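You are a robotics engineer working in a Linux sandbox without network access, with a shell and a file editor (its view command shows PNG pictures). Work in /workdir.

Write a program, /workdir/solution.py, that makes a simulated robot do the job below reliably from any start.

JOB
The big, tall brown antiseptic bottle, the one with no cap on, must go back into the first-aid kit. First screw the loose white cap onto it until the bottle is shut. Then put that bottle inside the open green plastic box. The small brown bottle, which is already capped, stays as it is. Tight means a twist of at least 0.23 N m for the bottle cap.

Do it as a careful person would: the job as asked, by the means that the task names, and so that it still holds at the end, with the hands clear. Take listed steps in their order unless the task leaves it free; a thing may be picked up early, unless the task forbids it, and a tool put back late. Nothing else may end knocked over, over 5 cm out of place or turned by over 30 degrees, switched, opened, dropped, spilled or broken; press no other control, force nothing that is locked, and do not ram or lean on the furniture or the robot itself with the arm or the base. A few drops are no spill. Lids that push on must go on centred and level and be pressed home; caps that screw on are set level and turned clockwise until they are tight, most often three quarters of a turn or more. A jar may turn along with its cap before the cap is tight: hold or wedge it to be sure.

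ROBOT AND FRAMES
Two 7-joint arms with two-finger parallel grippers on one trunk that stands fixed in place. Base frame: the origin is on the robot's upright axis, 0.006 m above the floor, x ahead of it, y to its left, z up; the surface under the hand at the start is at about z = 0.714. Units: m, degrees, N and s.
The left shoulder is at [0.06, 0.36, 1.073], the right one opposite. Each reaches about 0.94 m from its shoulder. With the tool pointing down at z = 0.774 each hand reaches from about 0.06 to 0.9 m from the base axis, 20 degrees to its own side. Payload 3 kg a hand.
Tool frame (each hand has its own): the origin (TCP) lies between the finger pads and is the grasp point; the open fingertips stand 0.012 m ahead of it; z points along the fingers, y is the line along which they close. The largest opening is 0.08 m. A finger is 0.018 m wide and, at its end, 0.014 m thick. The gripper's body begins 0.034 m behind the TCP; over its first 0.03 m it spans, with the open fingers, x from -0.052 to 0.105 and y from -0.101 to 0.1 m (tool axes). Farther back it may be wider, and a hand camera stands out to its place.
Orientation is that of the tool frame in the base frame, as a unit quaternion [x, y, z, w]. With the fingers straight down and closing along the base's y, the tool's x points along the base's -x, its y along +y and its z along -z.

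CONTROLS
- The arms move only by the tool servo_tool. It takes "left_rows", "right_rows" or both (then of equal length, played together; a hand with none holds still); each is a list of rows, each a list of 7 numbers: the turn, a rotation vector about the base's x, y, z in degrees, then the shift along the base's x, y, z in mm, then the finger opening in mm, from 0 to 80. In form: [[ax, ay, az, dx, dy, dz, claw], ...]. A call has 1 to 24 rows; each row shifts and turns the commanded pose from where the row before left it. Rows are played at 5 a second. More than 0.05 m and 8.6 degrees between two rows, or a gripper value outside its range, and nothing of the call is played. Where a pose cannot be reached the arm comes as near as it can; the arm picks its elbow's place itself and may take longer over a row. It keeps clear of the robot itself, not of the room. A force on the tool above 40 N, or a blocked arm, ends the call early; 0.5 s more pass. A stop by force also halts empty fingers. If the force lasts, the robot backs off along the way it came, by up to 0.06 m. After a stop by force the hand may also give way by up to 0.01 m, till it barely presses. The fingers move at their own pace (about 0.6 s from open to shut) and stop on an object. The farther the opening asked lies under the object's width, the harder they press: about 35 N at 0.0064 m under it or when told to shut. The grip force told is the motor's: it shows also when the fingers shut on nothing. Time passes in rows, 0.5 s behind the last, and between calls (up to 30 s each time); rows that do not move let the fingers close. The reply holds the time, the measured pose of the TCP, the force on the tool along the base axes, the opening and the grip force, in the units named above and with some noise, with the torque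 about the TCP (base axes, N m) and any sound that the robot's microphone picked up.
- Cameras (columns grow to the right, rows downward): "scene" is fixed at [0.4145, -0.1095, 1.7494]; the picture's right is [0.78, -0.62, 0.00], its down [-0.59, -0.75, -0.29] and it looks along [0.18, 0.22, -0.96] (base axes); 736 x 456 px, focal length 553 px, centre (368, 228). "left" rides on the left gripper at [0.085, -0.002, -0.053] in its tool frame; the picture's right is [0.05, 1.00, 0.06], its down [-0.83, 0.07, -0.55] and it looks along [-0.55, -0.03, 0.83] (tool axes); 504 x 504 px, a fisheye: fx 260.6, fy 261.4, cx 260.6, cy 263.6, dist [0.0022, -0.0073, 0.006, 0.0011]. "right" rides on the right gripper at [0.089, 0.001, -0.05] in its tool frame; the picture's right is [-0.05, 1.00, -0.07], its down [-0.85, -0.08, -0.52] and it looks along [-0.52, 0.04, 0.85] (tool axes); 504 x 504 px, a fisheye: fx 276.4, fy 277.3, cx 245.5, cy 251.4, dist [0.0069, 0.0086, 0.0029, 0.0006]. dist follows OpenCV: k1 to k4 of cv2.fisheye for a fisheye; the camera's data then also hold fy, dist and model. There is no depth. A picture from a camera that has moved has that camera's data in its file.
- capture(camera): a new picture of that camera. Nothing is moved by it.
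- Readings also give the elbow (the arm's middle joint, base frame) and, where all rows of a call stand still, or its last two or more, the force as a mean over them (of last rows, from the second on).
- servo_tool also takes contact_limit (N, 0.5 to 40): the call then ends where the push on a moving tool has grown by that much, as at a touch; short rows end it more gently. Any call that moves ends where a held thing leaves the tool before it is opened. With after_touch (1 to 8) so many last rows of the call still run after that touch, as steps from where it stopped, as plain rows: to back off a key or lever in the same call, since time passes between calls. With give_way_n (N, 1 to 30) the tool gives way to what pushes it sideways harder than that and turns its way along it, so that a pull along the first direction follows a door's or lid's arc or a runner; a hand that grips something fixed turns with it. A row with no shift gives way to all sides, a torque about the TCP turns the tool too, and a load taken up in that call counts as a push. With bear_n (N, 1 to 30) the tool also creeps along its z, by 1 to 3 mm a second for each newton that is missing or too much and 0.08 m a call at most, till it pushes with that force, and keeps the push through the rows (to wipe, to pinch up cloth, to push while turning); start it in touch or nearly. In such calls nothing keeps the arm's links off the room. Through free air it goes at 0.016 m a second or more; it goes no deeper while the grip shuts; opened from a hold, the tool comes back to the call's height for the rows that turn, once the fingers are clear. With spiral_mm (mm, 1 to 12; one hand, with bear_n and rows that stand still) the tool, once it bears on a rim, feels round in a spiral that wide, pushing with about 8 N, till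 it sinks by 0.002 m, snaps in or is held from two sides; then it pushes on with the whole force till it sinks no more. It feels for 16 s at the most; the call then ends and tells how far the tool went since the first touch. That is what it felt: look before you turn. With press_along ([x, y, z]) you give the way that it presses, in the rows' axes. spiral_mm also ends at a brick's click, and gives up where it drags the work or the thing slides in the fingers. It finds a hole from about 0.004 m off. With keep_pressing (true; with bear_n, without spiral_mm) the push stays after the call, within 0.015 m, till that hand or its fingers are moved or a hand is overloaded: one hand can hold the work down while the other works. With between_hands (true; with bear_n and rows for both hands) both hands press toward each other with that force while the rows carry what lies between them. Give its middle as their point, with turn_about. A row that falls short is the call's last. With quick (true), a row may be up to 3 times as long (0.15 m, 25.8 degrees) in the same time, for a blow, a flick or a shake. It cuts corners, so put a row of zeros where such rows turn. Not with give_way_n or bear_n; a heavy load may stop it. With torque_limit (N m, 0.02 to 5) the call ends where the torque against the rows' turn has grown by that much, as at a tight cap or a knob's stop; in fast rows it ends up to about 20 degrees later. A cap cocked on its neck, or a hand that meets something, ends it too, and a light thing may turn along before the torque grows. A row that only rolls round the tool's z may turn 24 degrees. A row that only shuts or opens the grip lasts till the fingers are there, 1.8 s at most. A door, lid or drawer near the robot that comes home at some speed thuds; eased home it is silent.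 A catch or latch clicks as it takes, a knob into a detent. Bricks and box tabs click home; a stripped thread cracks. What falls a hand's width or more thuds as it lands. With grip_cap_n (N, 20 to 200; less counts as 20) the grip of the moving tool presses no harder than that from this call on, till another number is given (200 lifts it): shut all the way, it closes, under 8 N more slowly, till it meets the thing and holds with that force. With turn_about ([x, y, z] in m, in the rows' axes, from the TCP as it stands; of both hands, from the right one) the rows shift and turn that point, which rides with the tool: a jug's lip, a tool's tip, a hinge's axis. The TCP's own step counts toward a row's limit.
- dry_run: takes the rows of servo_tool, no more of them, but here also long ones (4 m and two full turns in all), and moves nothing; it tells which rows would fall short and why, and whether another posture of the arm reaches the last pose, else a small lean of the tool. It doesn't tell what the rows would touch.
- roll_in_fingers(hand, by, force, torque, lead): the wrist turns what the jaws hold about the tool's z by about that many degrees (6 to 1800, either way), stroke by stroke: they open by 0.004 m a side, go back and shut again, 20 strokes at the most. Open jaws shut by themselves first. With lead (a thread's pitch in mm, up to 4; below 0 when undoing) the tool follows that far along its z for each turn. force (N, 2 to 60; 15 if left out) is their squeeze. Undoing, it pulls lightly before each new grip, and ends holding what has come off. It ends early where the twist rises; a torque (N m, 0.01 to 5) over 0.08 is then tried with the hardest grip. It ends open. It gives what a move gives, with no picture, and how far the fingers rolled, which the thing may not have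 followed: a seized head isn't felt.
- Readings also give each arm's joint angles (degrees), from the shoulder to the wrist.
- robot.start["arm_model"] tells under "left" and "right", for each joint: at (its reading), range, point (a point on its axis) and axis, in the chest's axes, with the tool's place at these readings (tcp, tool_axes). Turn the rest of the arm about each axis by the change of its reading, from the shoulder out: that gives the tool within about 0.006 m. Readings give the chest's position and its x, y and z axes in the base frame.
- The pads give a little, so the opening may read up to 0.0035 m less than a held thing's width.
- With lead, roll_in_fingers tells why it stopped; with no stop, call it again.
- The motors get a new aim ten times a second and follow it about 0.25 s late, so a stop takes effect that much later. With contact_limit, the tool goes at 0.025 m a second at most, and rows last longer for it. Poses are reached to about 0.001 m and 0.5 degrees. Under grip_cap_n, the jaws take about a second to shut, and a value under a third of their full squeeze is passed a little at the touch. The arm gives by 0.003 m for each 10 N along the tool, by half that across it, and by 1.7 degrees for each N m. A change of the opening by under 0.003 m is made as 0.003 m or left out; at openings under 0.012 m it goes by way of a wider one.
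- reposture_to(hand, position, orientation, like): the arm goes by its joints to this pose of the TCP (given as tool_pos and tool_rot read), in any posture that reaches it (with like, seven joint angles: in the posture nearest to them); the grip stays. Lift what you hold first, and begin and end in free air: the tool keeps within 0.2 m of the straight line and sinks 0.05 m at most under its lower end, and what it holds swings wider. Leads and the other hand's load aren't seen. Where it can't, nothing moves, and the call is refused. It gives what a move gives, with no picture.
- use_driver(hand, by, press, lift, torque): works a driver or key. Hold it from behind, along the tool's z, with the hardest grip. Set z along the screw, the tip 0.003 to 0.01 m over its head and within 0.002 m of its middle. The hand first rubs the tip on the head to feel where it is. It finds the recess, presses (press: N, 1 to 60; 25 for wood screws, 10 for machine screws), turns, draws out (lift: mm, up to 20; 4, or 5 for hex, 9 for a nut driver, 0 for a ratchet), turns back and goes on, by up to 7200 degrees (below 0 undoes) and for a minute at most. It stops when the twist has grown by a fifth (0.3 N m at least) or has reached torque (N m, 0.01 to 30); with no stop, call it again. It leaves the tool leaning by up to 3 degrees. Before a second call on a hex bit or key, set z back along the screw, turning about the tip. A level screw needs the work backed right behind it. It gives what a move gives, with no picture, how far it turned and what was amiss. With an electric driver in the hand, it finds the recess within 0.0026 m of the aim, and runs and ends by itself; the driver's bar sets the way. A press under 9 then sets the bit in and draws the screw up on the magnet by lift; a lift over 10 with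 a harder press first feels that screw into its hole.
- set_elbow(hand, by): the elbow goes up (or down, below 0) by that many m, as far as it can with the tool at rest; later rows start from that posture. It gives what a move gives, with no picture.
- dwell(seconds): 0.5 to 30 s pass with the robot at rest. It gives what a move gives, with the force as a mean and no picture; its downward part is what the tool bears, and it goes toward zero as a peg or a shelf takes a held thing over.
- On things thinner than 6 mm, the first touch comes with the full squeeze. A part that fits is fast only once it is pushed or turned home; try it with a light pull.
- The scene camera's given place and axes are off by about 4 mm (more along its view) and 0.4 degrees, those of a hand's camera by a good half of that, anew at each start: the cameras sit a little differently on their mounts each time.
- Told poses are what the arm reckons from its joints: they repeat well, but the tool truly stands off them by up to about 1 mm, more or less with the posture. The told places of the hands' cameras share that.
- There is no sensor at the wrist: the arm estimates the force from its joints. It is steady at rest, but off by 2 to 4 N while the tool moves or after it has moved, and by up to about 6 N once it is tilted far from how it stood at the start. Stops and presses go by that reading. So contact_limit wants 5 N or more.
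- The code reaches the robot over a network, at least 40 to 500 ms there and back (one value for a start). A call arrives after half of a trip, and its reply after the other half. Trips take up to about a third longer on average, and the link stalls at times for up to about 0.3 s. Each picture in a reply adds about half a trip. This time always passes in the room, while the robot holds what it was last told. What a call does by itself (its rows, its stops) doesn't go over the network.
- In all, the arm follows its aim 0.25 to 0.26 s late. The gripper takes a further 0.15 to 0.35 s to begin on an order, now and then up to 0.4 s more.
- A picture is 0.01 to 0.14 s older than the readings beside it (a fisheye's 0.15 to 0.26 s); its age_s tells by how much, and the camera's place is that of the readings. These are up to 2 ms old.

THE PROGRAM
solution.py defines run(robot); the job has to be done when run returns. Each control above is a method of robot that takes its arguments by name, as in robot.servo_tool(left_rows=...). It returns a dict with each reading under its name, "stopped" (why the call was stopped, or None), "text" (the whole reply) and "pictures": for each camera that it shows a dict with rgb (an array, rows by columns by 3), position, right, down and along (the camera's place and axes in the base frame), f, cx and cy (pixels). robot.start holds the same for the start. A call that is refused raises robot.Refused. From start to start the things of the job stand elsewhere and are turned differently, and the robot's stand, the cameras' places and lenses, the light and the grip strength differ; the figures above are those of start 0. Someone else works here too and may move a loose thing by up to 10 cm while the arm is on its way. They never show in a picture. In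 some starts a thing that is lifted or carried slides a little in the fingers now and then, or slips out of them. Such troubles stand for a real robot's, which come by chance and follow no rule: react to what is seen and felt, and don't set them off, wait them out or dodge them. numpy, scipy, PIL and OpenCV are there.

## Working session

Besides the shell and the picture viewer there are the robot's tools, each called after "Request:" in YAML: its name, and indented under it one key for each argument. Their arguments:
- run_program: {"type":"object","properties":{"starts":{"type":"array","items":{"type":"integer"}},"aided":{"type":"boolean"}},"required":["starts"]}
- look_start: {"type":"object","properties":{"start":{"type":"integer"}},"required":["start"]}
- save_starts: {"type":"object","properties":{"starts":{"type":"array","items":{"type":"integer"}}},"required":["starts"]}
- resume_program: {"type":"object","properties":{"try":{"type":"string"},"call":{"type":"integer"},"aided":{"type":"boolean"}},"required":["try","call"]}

Start 0 reads:
t: 0.0
left_tool_pos: [0.471, 0.3243, 1.0391]
left_tool_rot: [0.0, 1.0, 0.0, 0.0]
left_wrist_force: [0.0, 0.0, 0.0]
left_torque: [0.0, 0.0, 0.0]
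left_gripper_width: 0.08
left_grip_force: 0.2
left_joint angles: [-0.7, -21.4, 5.5, 146.1, 2.4, 55.3, 3.0]
left_elbow: [0.021, 0.352, 1.3971]
right_tool_pos: [0.6478, -0.1321, 1.0078]
right_tool_rot: [0.0, 1.0, 0.0, 0.0]
right_wrist_force: [0.0, 0.0, 0.0]
right_torque: [0.0, 0.0, 0.0]
right_gripper_width: 0.08
right_grip_force: 0.0
right_joint angles: [16.5, 17.5, 5.1, 104.7, -1.8, 57.8, 22.4]
right_elbow: [0.2241, -0.3039, 1.3498]
chest position: [0.0, -0.0, 1.073]
chest axes: [[1.0, 0.0, 0.0], [0.0, 1.0, 0.0], [0.0, 0.0, 1.0]]
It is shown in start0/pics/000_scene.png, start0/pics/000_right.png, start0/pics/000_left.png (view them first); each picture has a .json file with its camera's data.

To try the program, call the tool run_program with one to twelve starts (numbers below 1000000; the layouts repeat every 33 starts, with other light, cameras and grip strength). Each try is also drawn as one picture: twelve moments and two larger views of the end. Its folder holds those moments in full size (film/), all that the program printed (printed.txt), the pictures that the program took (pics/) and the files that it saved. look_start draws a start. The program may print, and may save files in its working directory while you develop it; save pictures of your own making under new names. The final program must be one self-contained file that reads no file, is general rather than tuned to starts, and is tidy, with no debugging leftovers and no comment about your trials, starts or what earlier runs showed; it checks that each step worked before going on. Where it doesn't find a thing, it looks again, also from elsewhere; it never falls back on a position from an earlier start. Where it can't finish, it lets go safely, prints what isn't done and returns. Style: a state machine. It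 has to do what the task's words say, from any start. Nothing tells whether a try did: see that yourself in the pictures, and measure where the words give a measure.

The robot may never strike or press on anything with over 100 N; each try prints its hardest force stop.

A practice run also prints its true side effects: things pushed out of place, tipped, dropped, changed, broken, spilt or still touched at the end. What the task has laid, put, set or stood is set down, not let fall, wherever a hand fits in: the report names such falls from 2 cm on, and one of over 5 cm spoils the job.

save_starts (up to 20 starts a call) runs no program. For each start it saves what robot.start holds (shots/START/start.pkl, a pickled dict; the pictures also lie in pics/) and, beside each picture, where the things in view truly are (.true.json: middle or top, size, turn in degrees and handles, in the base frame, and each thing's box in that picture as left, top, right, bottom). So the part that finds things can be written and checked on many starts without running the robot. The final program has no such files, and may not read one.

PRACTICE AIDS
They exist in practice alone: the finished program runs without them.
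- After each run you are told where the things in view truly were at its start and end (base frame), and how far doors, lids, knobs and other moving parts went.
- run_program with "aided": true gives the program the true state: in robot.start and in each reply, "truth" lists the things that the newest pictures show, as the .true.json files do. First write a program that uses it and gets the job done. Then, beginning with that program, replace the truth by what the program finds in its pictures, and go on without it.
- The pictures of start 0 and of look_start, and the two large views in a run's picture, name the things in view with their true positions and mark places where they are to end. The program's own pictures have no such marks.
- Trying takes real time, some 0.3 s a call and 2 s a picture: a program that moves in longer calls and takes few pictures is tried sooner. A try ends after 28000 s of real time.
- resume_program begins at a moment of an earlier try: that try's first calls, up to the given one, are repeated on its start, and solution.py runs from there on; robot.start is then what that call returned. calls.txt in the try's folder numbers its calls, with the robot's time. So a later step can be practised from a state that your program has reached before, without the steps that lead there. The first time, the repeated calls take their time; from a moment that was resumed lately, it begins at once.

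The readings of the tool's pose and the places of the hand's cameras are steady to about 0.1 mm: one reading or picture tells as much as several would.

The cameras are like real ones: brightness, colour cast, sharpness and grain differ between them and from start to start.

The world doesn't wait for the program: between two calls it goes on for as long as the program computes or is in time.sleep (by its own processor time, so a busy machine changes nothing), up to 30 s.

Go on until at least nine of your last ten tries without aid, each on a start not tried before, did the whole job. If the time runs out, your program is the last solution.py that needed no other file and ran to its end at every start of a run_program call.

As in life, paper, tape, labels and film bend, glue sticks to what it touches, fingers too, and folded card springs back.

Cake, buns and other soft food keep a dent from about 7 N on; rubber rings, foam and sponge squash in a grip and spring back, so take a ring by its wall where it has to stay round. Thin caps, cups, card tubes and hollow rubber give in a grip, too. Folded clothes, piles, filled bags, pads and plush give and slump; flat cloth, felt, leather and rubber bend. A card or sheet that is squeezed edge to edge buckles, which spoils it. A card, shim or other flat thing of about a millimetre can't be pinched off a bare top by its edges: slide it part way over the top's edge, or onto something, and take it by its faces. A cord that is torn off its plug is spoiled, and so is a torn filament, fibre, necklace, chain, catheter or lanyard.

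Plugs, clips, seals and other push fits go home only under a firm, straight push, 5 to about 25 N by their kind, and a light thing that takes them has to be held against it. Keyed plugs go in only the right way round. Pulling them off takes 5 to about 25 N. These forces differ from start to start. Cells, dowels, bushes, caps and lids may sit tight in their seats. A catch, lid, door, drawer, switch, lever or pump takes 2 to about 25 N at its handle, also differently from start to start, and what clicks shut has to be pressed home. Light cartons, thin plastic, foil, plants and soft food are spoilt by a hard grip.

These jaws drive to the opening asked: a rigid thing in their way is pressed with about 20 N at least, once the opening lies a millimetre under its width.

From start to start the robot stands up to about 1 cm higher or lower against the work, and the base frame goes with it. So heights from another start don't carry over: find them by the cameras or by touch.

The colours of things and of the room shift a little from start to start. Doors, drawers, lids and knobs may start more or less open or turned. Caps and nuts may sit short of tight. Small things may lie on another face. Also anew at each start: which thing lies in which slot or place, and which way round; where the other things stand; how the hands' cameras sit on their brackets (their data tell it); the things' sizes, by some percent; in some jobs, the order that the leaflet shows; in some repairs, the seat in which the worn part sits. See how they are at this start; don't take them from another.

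```bash
cd /workdir; ls -laR . | head -50; cat start0/pics/*.json; nproc; python3 -c "import cv2, scipy, numpy; print(cv2.__version__, scipy.__version__, numpy.__version__)"
```

```text
.:
total 16
drwxr-xr-x  4 agent agent 4096 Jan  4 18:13 .
drwxr-xr-x 22 root  root  4096 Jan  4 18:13 ..
drwxr-xr-x  2 agent agent 4096 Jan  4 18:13 pics
drwxr-xr-x  3 agent agent 4096 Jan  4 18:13 start0

./pics:
total 8
drwxr-xr-x 2 agent agent 4096 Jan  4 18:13 .
drwxr-xr-x 4 agent agent 4096 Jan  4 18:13 ..

./start0:
total 12
drwxr-xr-x 3 agent agent 4096 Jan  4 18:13 .
drwxr-xr-x 4 agent agent 4096 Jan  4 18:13 ..
drwxr-xr-x 2 agent agent 4096 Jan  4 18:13 pics

./start0/pics:
total 1248
drwxr-xr-x 2 agent agent   4096 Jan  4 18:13 .
drwxr-xr-x 3 agent agent   4096 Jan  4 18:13 ..
-rw-r--r-- 1 agent agent    273 Jan  1  1970 000_left.json
-rw-r--r-- 1 agent agent 319794 Jan  1  1970 000_left.png
-rw-r--r-- 1 agent agent    274 Jan  1  1970 000_right.json
-rw-r--r-- 1 agent agent 391425 Jan  1  1970 000_right.png
-rw-r--r-- 1 agent agent    197 Jan  1  1970 000_scene.json
-rw-r--r-- 1 agent agent 540343 Jan  1  1970 000_scene.png
{"position": [0.3865, 0.323, 1.0915], "right": [-0.0471, 0.997, -0.0617], "down": [0.8328, 0.0733, 0.5487], "along": [0.5516, -0.0256, -0.8337], "f": 260.6, "cx": 260.6, "cy": 263.6, "fy": 261.4, "dist": [0.0022, -0.0073, 0.006, 0.0011], "model": "fisheye", "age_s": 0.182}{"position": [0.5589, -0.1302, 1.0585], "right": [0.0485, 0.9961, 0.0742], "down": [0.8508, -0.0801, 0.5194], "along": [0.5233, 0.0379, -0.8513], "f": 276.4, "cx": 245.5, "cy": 251.4, "fy": 277.3, "dist": [0.0069, 0.0086, 0.0029, 0.0006], "model": "fisheye", "age_s": 0.223}{"position": [0.4145, -0.1095, 1.7494], "right": [0.7841, -0.6206, 0.0], "down": [-0.5945, -0.7512, -0.2868], "along":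 [0.178, 0.2249, -0.958], "f": 552.6, "cx": 368.0, "cy": 228.0, "age_s": 0.116}2
4.12.0 1.16.1 2.3.5
```

View /workdir/start0/pics/000_scene.png

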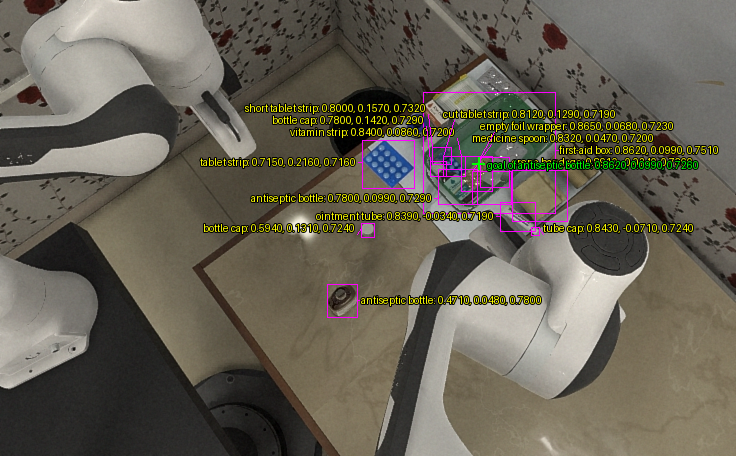

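View /workdir/start0/pics/000_right.png

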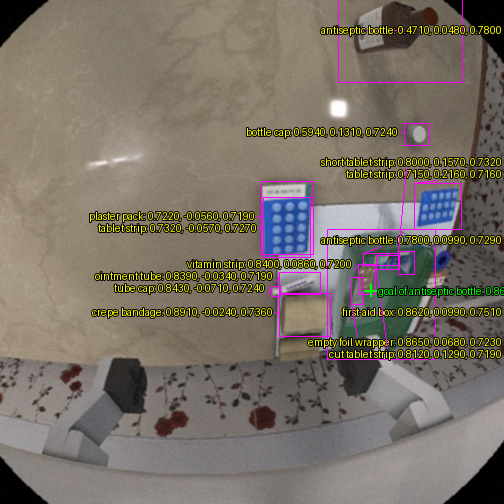

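View /workdir/start0/pics/000_left.png

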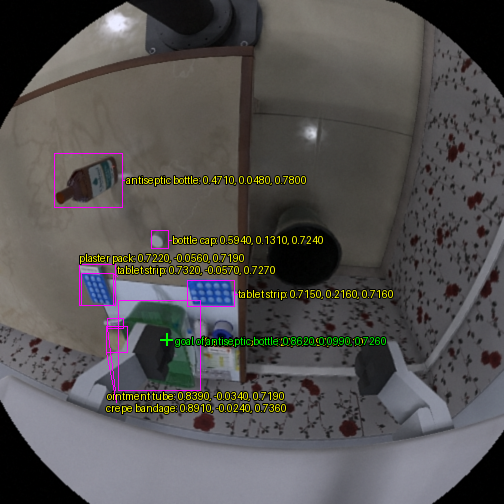

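Request:
save_starts:
  starts: [0,1,2,3,4,5,6,7,8,9,10,11,12,13,14,15,16,17,18,19]

```text
shots/0: start.pkl, pics/000_scene.true.json, pics/000_right.true.json, pics/000_left.true.json
shots/1: start.pkl, pics/000_scene.true.json, pics/000_right.true.json, pics/000_left.true.json
shots/2: start.pkl, pics/000_scene.true.json, pics/000_right.true.json, pics/000_left.true.json
shots/3: start.pkl, pics/000_scene.true.json, pics/000_right.true.json, pics/000_left.true.json
shots/4: start.pkl, pics/000_scene.true.json, pics/000_right.true.json, pics/000_left.true.json
shots/5: start.pkl, pics/000_scene.true.json, pics/000_right.true.json, pics/000_left.true.json
shots/6: start.pkl, pics/000_scene.true.json, pics/000_right.true.json, pics/000_left.true.json
shots/7: start.pkl, pics/000_scene.true.json, pics/000_right.true.json, pics/000_left.true.json
shots/8: start.pkl, pics/000_scene.true.json, pics/000_right.true.json, pics/000_left.true.json
shots/9: start.pkl, pics/000_scene.true.json, pics/000_right.true.json, pics/000_left.true.json
shots/10: start.pkl, pics/000_scene.true.json, pics/000_right.true.json, pics/000_left.true.json
shots/11: start.pkl, pics/000_scene.true.json, pics/000_right.true.json, pics/000_left.true.json
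shots/12: start.pkl, pics/000_scene.true.json, pics/000_right.true.json, pics/000_left.true.json
shots/13: start.pkl, pics/000_scene.true.json, pics/000_right.true.json, pics/000_left.true.json
shots/14: start.pkl, pics/000_scene.true.json, pics/000_right.true.json, pics/000_left.true.json
shots/15: start.pkl, pics/000_scene.true.json, pics/000_right.true.json, pics/000_left.true.json
shots/16: start.pkl, pics/000_scene.true.json, pics/000_right.true.json, pics/000_left.true.json
shots/17: start.pkl, pics/000_scene.true.json, pics/000_right.true.json, pics/000_left.true.json
shots/18: start.pkl, pics/000_scene.true.json, pics/000_right.true.json, pics/000_left.true.json
shots/19: start.pkl, pics/000_scene.true.json, pics/000_right.true.json, pics/000_left.true.json
```

```bash
cd /workdir; ls shots/0 shots/0/pics; cat shots/0/pics/000_scene.true.json; python3 -c "
import pickle
s=pickle.load(open('shots/0/start.pkl','rb'))
for k,v in s.items():
    if k=='pictures':
        for c,p in v.items(): print(c,{a:(b if a!='rgb' else b.shape) for a,b in p.items()})
    else: print(k,':',v)
"
```

```text
shots/0:
pics
start.pkl

shots/0/pics:
000_left.json
000_left.png
000_left.true.json
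000_right.json
000_right.png
000_right.true.json
000_scene.json
000_scene.png
000_scene.true.json
{"time_s": 0.0, "things": [{"name": "antiseptic bottle", "centre": [0.471, 0.048, 0.78], "size": [0.053, 0.031, 0.132], "yaw": 180.0, "tilt": 0, "foot_top_z": [0.714, 0.846], "box": [327, 284, 357, 317]}, {"name": "first-aid box", "centre": [0.862, 0.099, 0.751], "size": [0.145, 0.237, 0.074], "yaw": -89.0, "tilt": 0, "foot_top_z": [0.714, 0.788], "box": [423, 92, 555, 213]}, {"name": "tablet strip", "centre": [0.732, -0.057, 0.727], "size": [0.064, 0.086, 0.005], "yaw": -90.0, "tilt": 0, "foot_top_z": [0.724, 0.729]}, {"name": "plaster pack", "centre": [0.722, -0.056, 0.719], "size": [0.066, 0.104, 0.01], "yaw": -90.0, "tilt": 0, "foot_top_z": [0.714, 0.724]}, {"name": "tube cap", "centre": [0.843, -0.071, 0.724], "size": [0.013, 0.013, 0.011], "yaw": 6.0, "tilt": 83, "foot_top_z": [0.717, 0.731], "box": [531, 227, 539, 235]}, {"name": "ointment tube", "centre": [0.839, -0.034, 0.719], "size": [0.024, 0.016, 0.079], "yaw": 6.0, "tilt": 83, "foot_top_z": [0.706, 0.732], "box": [500, 202, 535, 231]}, {"name": "antiseptic bottle", "centre": [0.78, 0.099, 0.729], "size": [0.042, 0.025, 0.1], "yaw": 1.0, "tilt": 90, "foot_top_z": [0.716, 0.742], "box": [438, 169, 477, 204]}, {"name": "crepe bandage", "centre": [0.891, -0.024, 0.736], "corners": [[0.931, 0.01, 0.738], [0.859, 0.013, 0.739], [0.855, -0.058, 0.738], [0.928, -0.061, 0.737]], "top_z": 0.759, "box": [512, 170, 567, 221]}, {"name": "bottle cap", "centre": [0.594, 0.131, 0.724], "size": [0.023, 0.023, 0.021], "yaw": -101.0, "tilt": 0, "foot_top_z": [0.714, 0.735], "box": [361, 223, 374, 237]}, {"name": "medicine spoon", "centre": [0.832, 0.047, 0.72], "size": [0.017, 0.111, 0.007], "yaw": -88.0, "tilt": 0, "foot_top_z":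 [0.717, 0.724], "box": [472, 171, 511, 204]}, {"name": "vitamin strip", "centre": [0.84, 0.086, 0.72], "size": [0.038, 0.077, 0.006], "yaw": -89.0, "tilt": 0, "foot_top_z": [0.717, 0.723], "box": [461, 156, 492, 191]}, {"name": "empty foil wrapper", "centre": [0.865, 0.068, 0.723], "corners": [[0.898, 0.062, 0.722], [0.889, 0.092, 0.722], [0.833, 0.075, 0.723], [0.842, 0.045, 0.723]], "top_z": 0.724, "own_corners": [[0.833, 0.075, 0.723], [0.842, 0.045, 0.723], [0.898, 0.062, 0.722], [0.889, 0.092, 0.722]], "lies_open": 1.0, "box": [480, 157, 509, 187]}, {"name": "bottle cap", "centre": [0.78, 0.142, 0.729], "size": [0.023, 0.023, 0.021], "yaw": 1.0, "tilt": 90, "foot_top_z": [0.717, 0.741], "box": [430, 161, 446, 176]}, {"name": "tablet strip", "centre": [0.715, 0.216, 0.716], "size": [0.064, 0.086, 0.005], "yaw": 5.0, "tilt": 0, "foot_top_z": [0.714, 0.719], "box": [362, 140, 414, 188]}, {"name": "cut tablet strip", "centre": [0.812, 0.129, 0.719], "size": [0.044, 0.025, 0.005], "yaw": -89.0, "tilt": 0, "foot_top_z": [0.717, 0.722], "box": [443, 156, 465, 176]}, {"name": "short tablet strip", "centre": [0.8, 0.157, 0.732], "size": [0.031, 0.047, 0.004], "yaw": 90.0, "tilt": 96, "foot_top_z": [0.717, 0.748], "box": [432, 147, 451, 164]}]}stopped : None
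text : t: 0.0
left_tool_pos: [0.471, 0.3243, 1.0391]
left_tool_rot: [0.0, 1.0, 0.0, 0.0]
left_wrist_force: [0.0, 0.0, 0.0]
left_torque: [0.0, 0.0, 0.0]
left_gripper_width: 0.08
left_grip_force: 0.2
left_joint angles: [-0.7, -21.4, 5.5, 146.1, 2.4, 55.3, 3.0]
left_elbow: [0.021, 0.352, 1.3971]
right_tool_pos: [0.6478, -0.1321, 1.0078]
right_tool_rot: [0.0, 1.0, 0.0, 0.0]
right_wrist_force: [0.0, 0.0, 0.0]
right_torque: [0.0, 0.0, 0.0]
right_gripper_width: 0.08
right_grip_force: 0.0
right_joint angles: [16.5, 17.5, 5.1, 104.7, -1.8, 57.8, 22.4]
right_elbow: [0.2241, -0.3039, 1.3498]
chest position: [0.0, -0.0, 1.073]
chest axes: [[1.0, 0.0, 0.0], [0.0, 1.0, 0.0], [0.0, 0.0, 1.0]]
t : 0.0
left_tool_pos : [0.471, 0.3243, 1.0391]
left_tool_rot : [0.0, 1.0, 0.0, 0.0]
left_wrist_force : [0.0, 0.0, 0.0]
left_torque : [0.0, 0.0, 0.0]
left_gripper_width : 0.08
left_grip_force : 0.2
left_joint angles : [-0.7, -21.4, 5.5, 146.1, 2.4, 55.3, 3.0]
left_elbow : [0.021, 0.352, 1.3971]
right_tool_pos : [0.6478, -0.1321, 1.0078]
right_tool_rot : [0.0, 1.0, 0.0, 0.0]
right_wrist_force : [0.0, 0.0, 0.0]
right_torque : [0.0, 0.0, 0.0]
right_gripper_width : 0.08
right_grip_force : 0.0
right_joint angles : [16.5, 17.5, 5.1, 104.7, -1.8, 57.8, 22.4]
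right_elbow : [0.2241, -0.3039, 1.3498]
chest position : [0.0, -0.0, 1.073]
chest axes : [[1.0, 0.0, 0.0], [0.0, 1.0, 0.0], [0.0, 0.0, 1.0]]
scene {'position': array([ 0.4145, -0.1095,  1.7494]), 'right': array([ 0.7841, -0.6206,  0.    ]), 'down': array([-0.5945, -0.7512, -0.2868]), 'along': array([ 0.178 ,  0.2249, -0.958 ]), 'f': 552.6, 'cx': 368.0, 'cy': 228.0, 'age_s': 0.116, 'rgb': (456, 736, 3)}
right {'position': array([ 0.5589, -0.1302,  1.0585]), 'right': array([0.0485, 0.9961, 0.0742]), 'down': array([ 0.8508, -0.0801,  0.5194]), 'along': array([ 0.5233,  0.0379, -0.8513]), 'f': 276.4, 'cx': 245.5, 'cy': 251.4, 'fy': 277.3, 'dist': array([0.0069, 0.0086, 0.0029, 0.0006]), 'model': 'fisheye', 'age_s': 0.223, 'rgb': (504, 504, 3)}
left {'position': array([0.3865, 0.323 , 1.0915]), 'right': array([-0.0471,  0.997 , -0.0617]), 'down': array([0.8328, 0.0733, 0.5487]), 'along': array([ 0.5516, -0.0256, -0.8337]), 'f': 260.6, 'cx': 260.6, 'cy': 263.6, 'fy': 261.4, 'dist': array([ 0.0022, -0.0073,  0.006 ,  0.0011]), 'model': 'fisheye', 'age_s': 0.182, 'rgb': (504, 504, 3)}
arm_model : {'left': {'at': [-0.67, -21.39, 5.48, 146.05, 2.43, 55.29, 3.04], 'range': [[-164.0, 164.0], [-99.0, 99.0], [-164.0, 164.0], [6.0, 174.0], [-164.0, 164.0], [-33.0, 179.0], [-209.0, 119.0]], 'point': [[0.06, 0.36, 0.0], [0.06, 0.36, 0.0], [-0.0552, 0.3587, 0.2942], [0.0213, 0.3517, 0.3242], [0.3832, 0.3289, 0.1731], [0.3832, 0.3289, 0.1731], [0.471, 0.3242, 0.0661]], 'axis': [[0.0, 0.0, -1.0], [-0.0116, 0.9999, 0.0], [0.3646, 0.0042, -0.9311], [0.0773, 0.9964, 0.0348], [-0.8207, 0.0438, 0.5697], [0.0532, 0.9986, -0.0001], [0.0004, 0.0, 1.0]], 'slides': [False, False, False, False, False, False, False], 'tcp': [0.471, 0.3242, -0.0339], 'tool_axes': [[-1.0, 0.0002, 0.0004], [0.0002, 1.0, 0.0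], [-0.0004, 0.0, -1.0]]}, 'right': {'at': [16.54, 17.52, 5.1, 104.73, -1.81, 57.84, 22.36], 'range': [[-164.0, 164.0], [-99.0, 99.0], [-164.0, 164.0], [6.0, 174.0], [-164.0, 164.0], [-33.0, 179.0], [-209.0, 119.0]], 'point': [[0.06, -0.36, 0.0], [0.06, -0.36, 0.0], [0.1512, -0.3329, 0.3013], [0.2242, -0.3036, 0.2766], [0.5664, -0.1656, 0.142], [0.5664, -0.1656, 0.142], [0.6478, -0.1321, 0.0349]], 'axis': [[0.0, 0.0, 1.0], [-0.2846, 0.9586, 0.0], [0.2886, 0.0857, 0.9536], [-0.3648, 0.9307, 0.0268], [0.7828, 0.3221, -0.5324], [-0.3805, 0.9248, 0.0001], [-0.0002, 0.0, -1.0]], 'slides': [False, False, False, False, False, False, False], 'tcp': [0.6477, -0.1321, -0.0651], 'tool_axes': [[-1.0, -0.0002, 0.0002], [-0.0002, 1.0, 0.0], [-0.0002, 0.0, -1.0]]}}
```

View /workdir/shots/0/pics/000_scene.png

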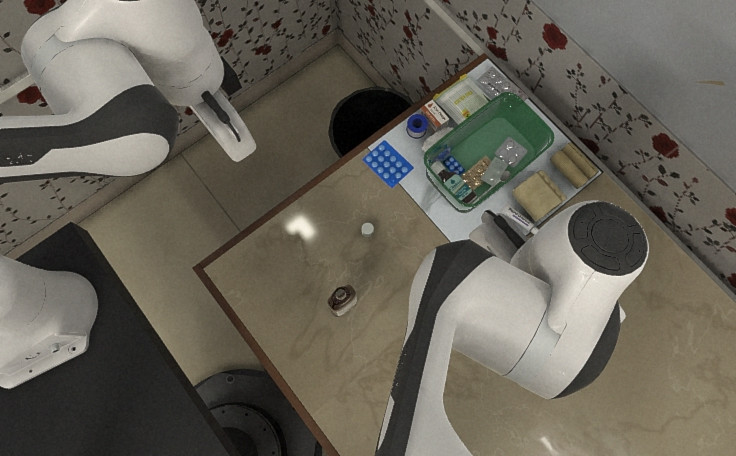

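Request:
save_starts:
  starts: [20,21,22,23,24,25,26,27,28,29,30,31,32,33,34,35,36,37,38,39]

```text
shots/20: start.pkl, pics/000_scene.true.json, pics/000_right.true.json, pics/000_left.true.json
shots/21: start.pkl, pics/000_scene.true.json, pics/000_right.true.json, pics/000_left.true.json
shots/22: start.pkl, pics/000_scene.true.json, pics/000_right.true.json, pics/000_left.true.json
shots/23: start.pkl, pics/000_scene.true.json, pics/000_right.true.json, pics/000_left.true.json
shots/24: start.pkl, pics/000_scene.true.json, pics/000_right.true.json, pics/000_left.true.json
shots/25: start.pkl, pics/000_scene.true.json, pics/000_right.true.json, pics/000_left.true.json
shots/26: start.pkl, pics/000_scene.true.json, pics/000_right.true.json, pics/000_left.true.json
shots/27: start.pkl, pics/000_scene.true.json, pics/000_right.true.json, pics/000_left.true.json
shots/28: start.pkl, pics/000_scene.true.json, pics/000_right.true.json, pics/000_left.true.json
shots/29: start.pkl, pics/000_scene.true.json, pics/000_right.true.json, pics/000_left.true.json
shots/30: start.pkl, pics/000_scene.true.json, pics/000_right.true.json, pics/000_left.true.json
shots/31: start.pkl, pics/000_scene.true.json, pics/000_right.true.json, pics/000_left.true.json
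shots/32: start.pkl, pics/000_scene.true.json, pics/000_right.true.json, pics/000_left.true.json
shots/33: start.pkl, pics/000_scene.true.json, pics/000_right.true.json, pics/000_left.true.json
shots/34: start.pkl, pics/000_scene.true.json, pics/000_right.true.json, pics/000_left.true.json
shots/35: start.pkl, pics/000_scene.true.json, pics/000_right.true.json, pics/000_left.true.json
shots/36: start.pkl, pics/000_scene.true.json, pics/000_right.true.json, pics/000_left.true.json
shots/37: start.pkl, pics/000_scene.true.json, pics/000_right.true.json, pics/000_left.true.json
shots/38: start.pkl, pics/000_scene.true.json, pics/000_right.true.json, pics/000_left.true.json
shots/39: start.pkl, pics/000_scene.true.json, pics/000_right.true.json, pics/000_left.true.json
```

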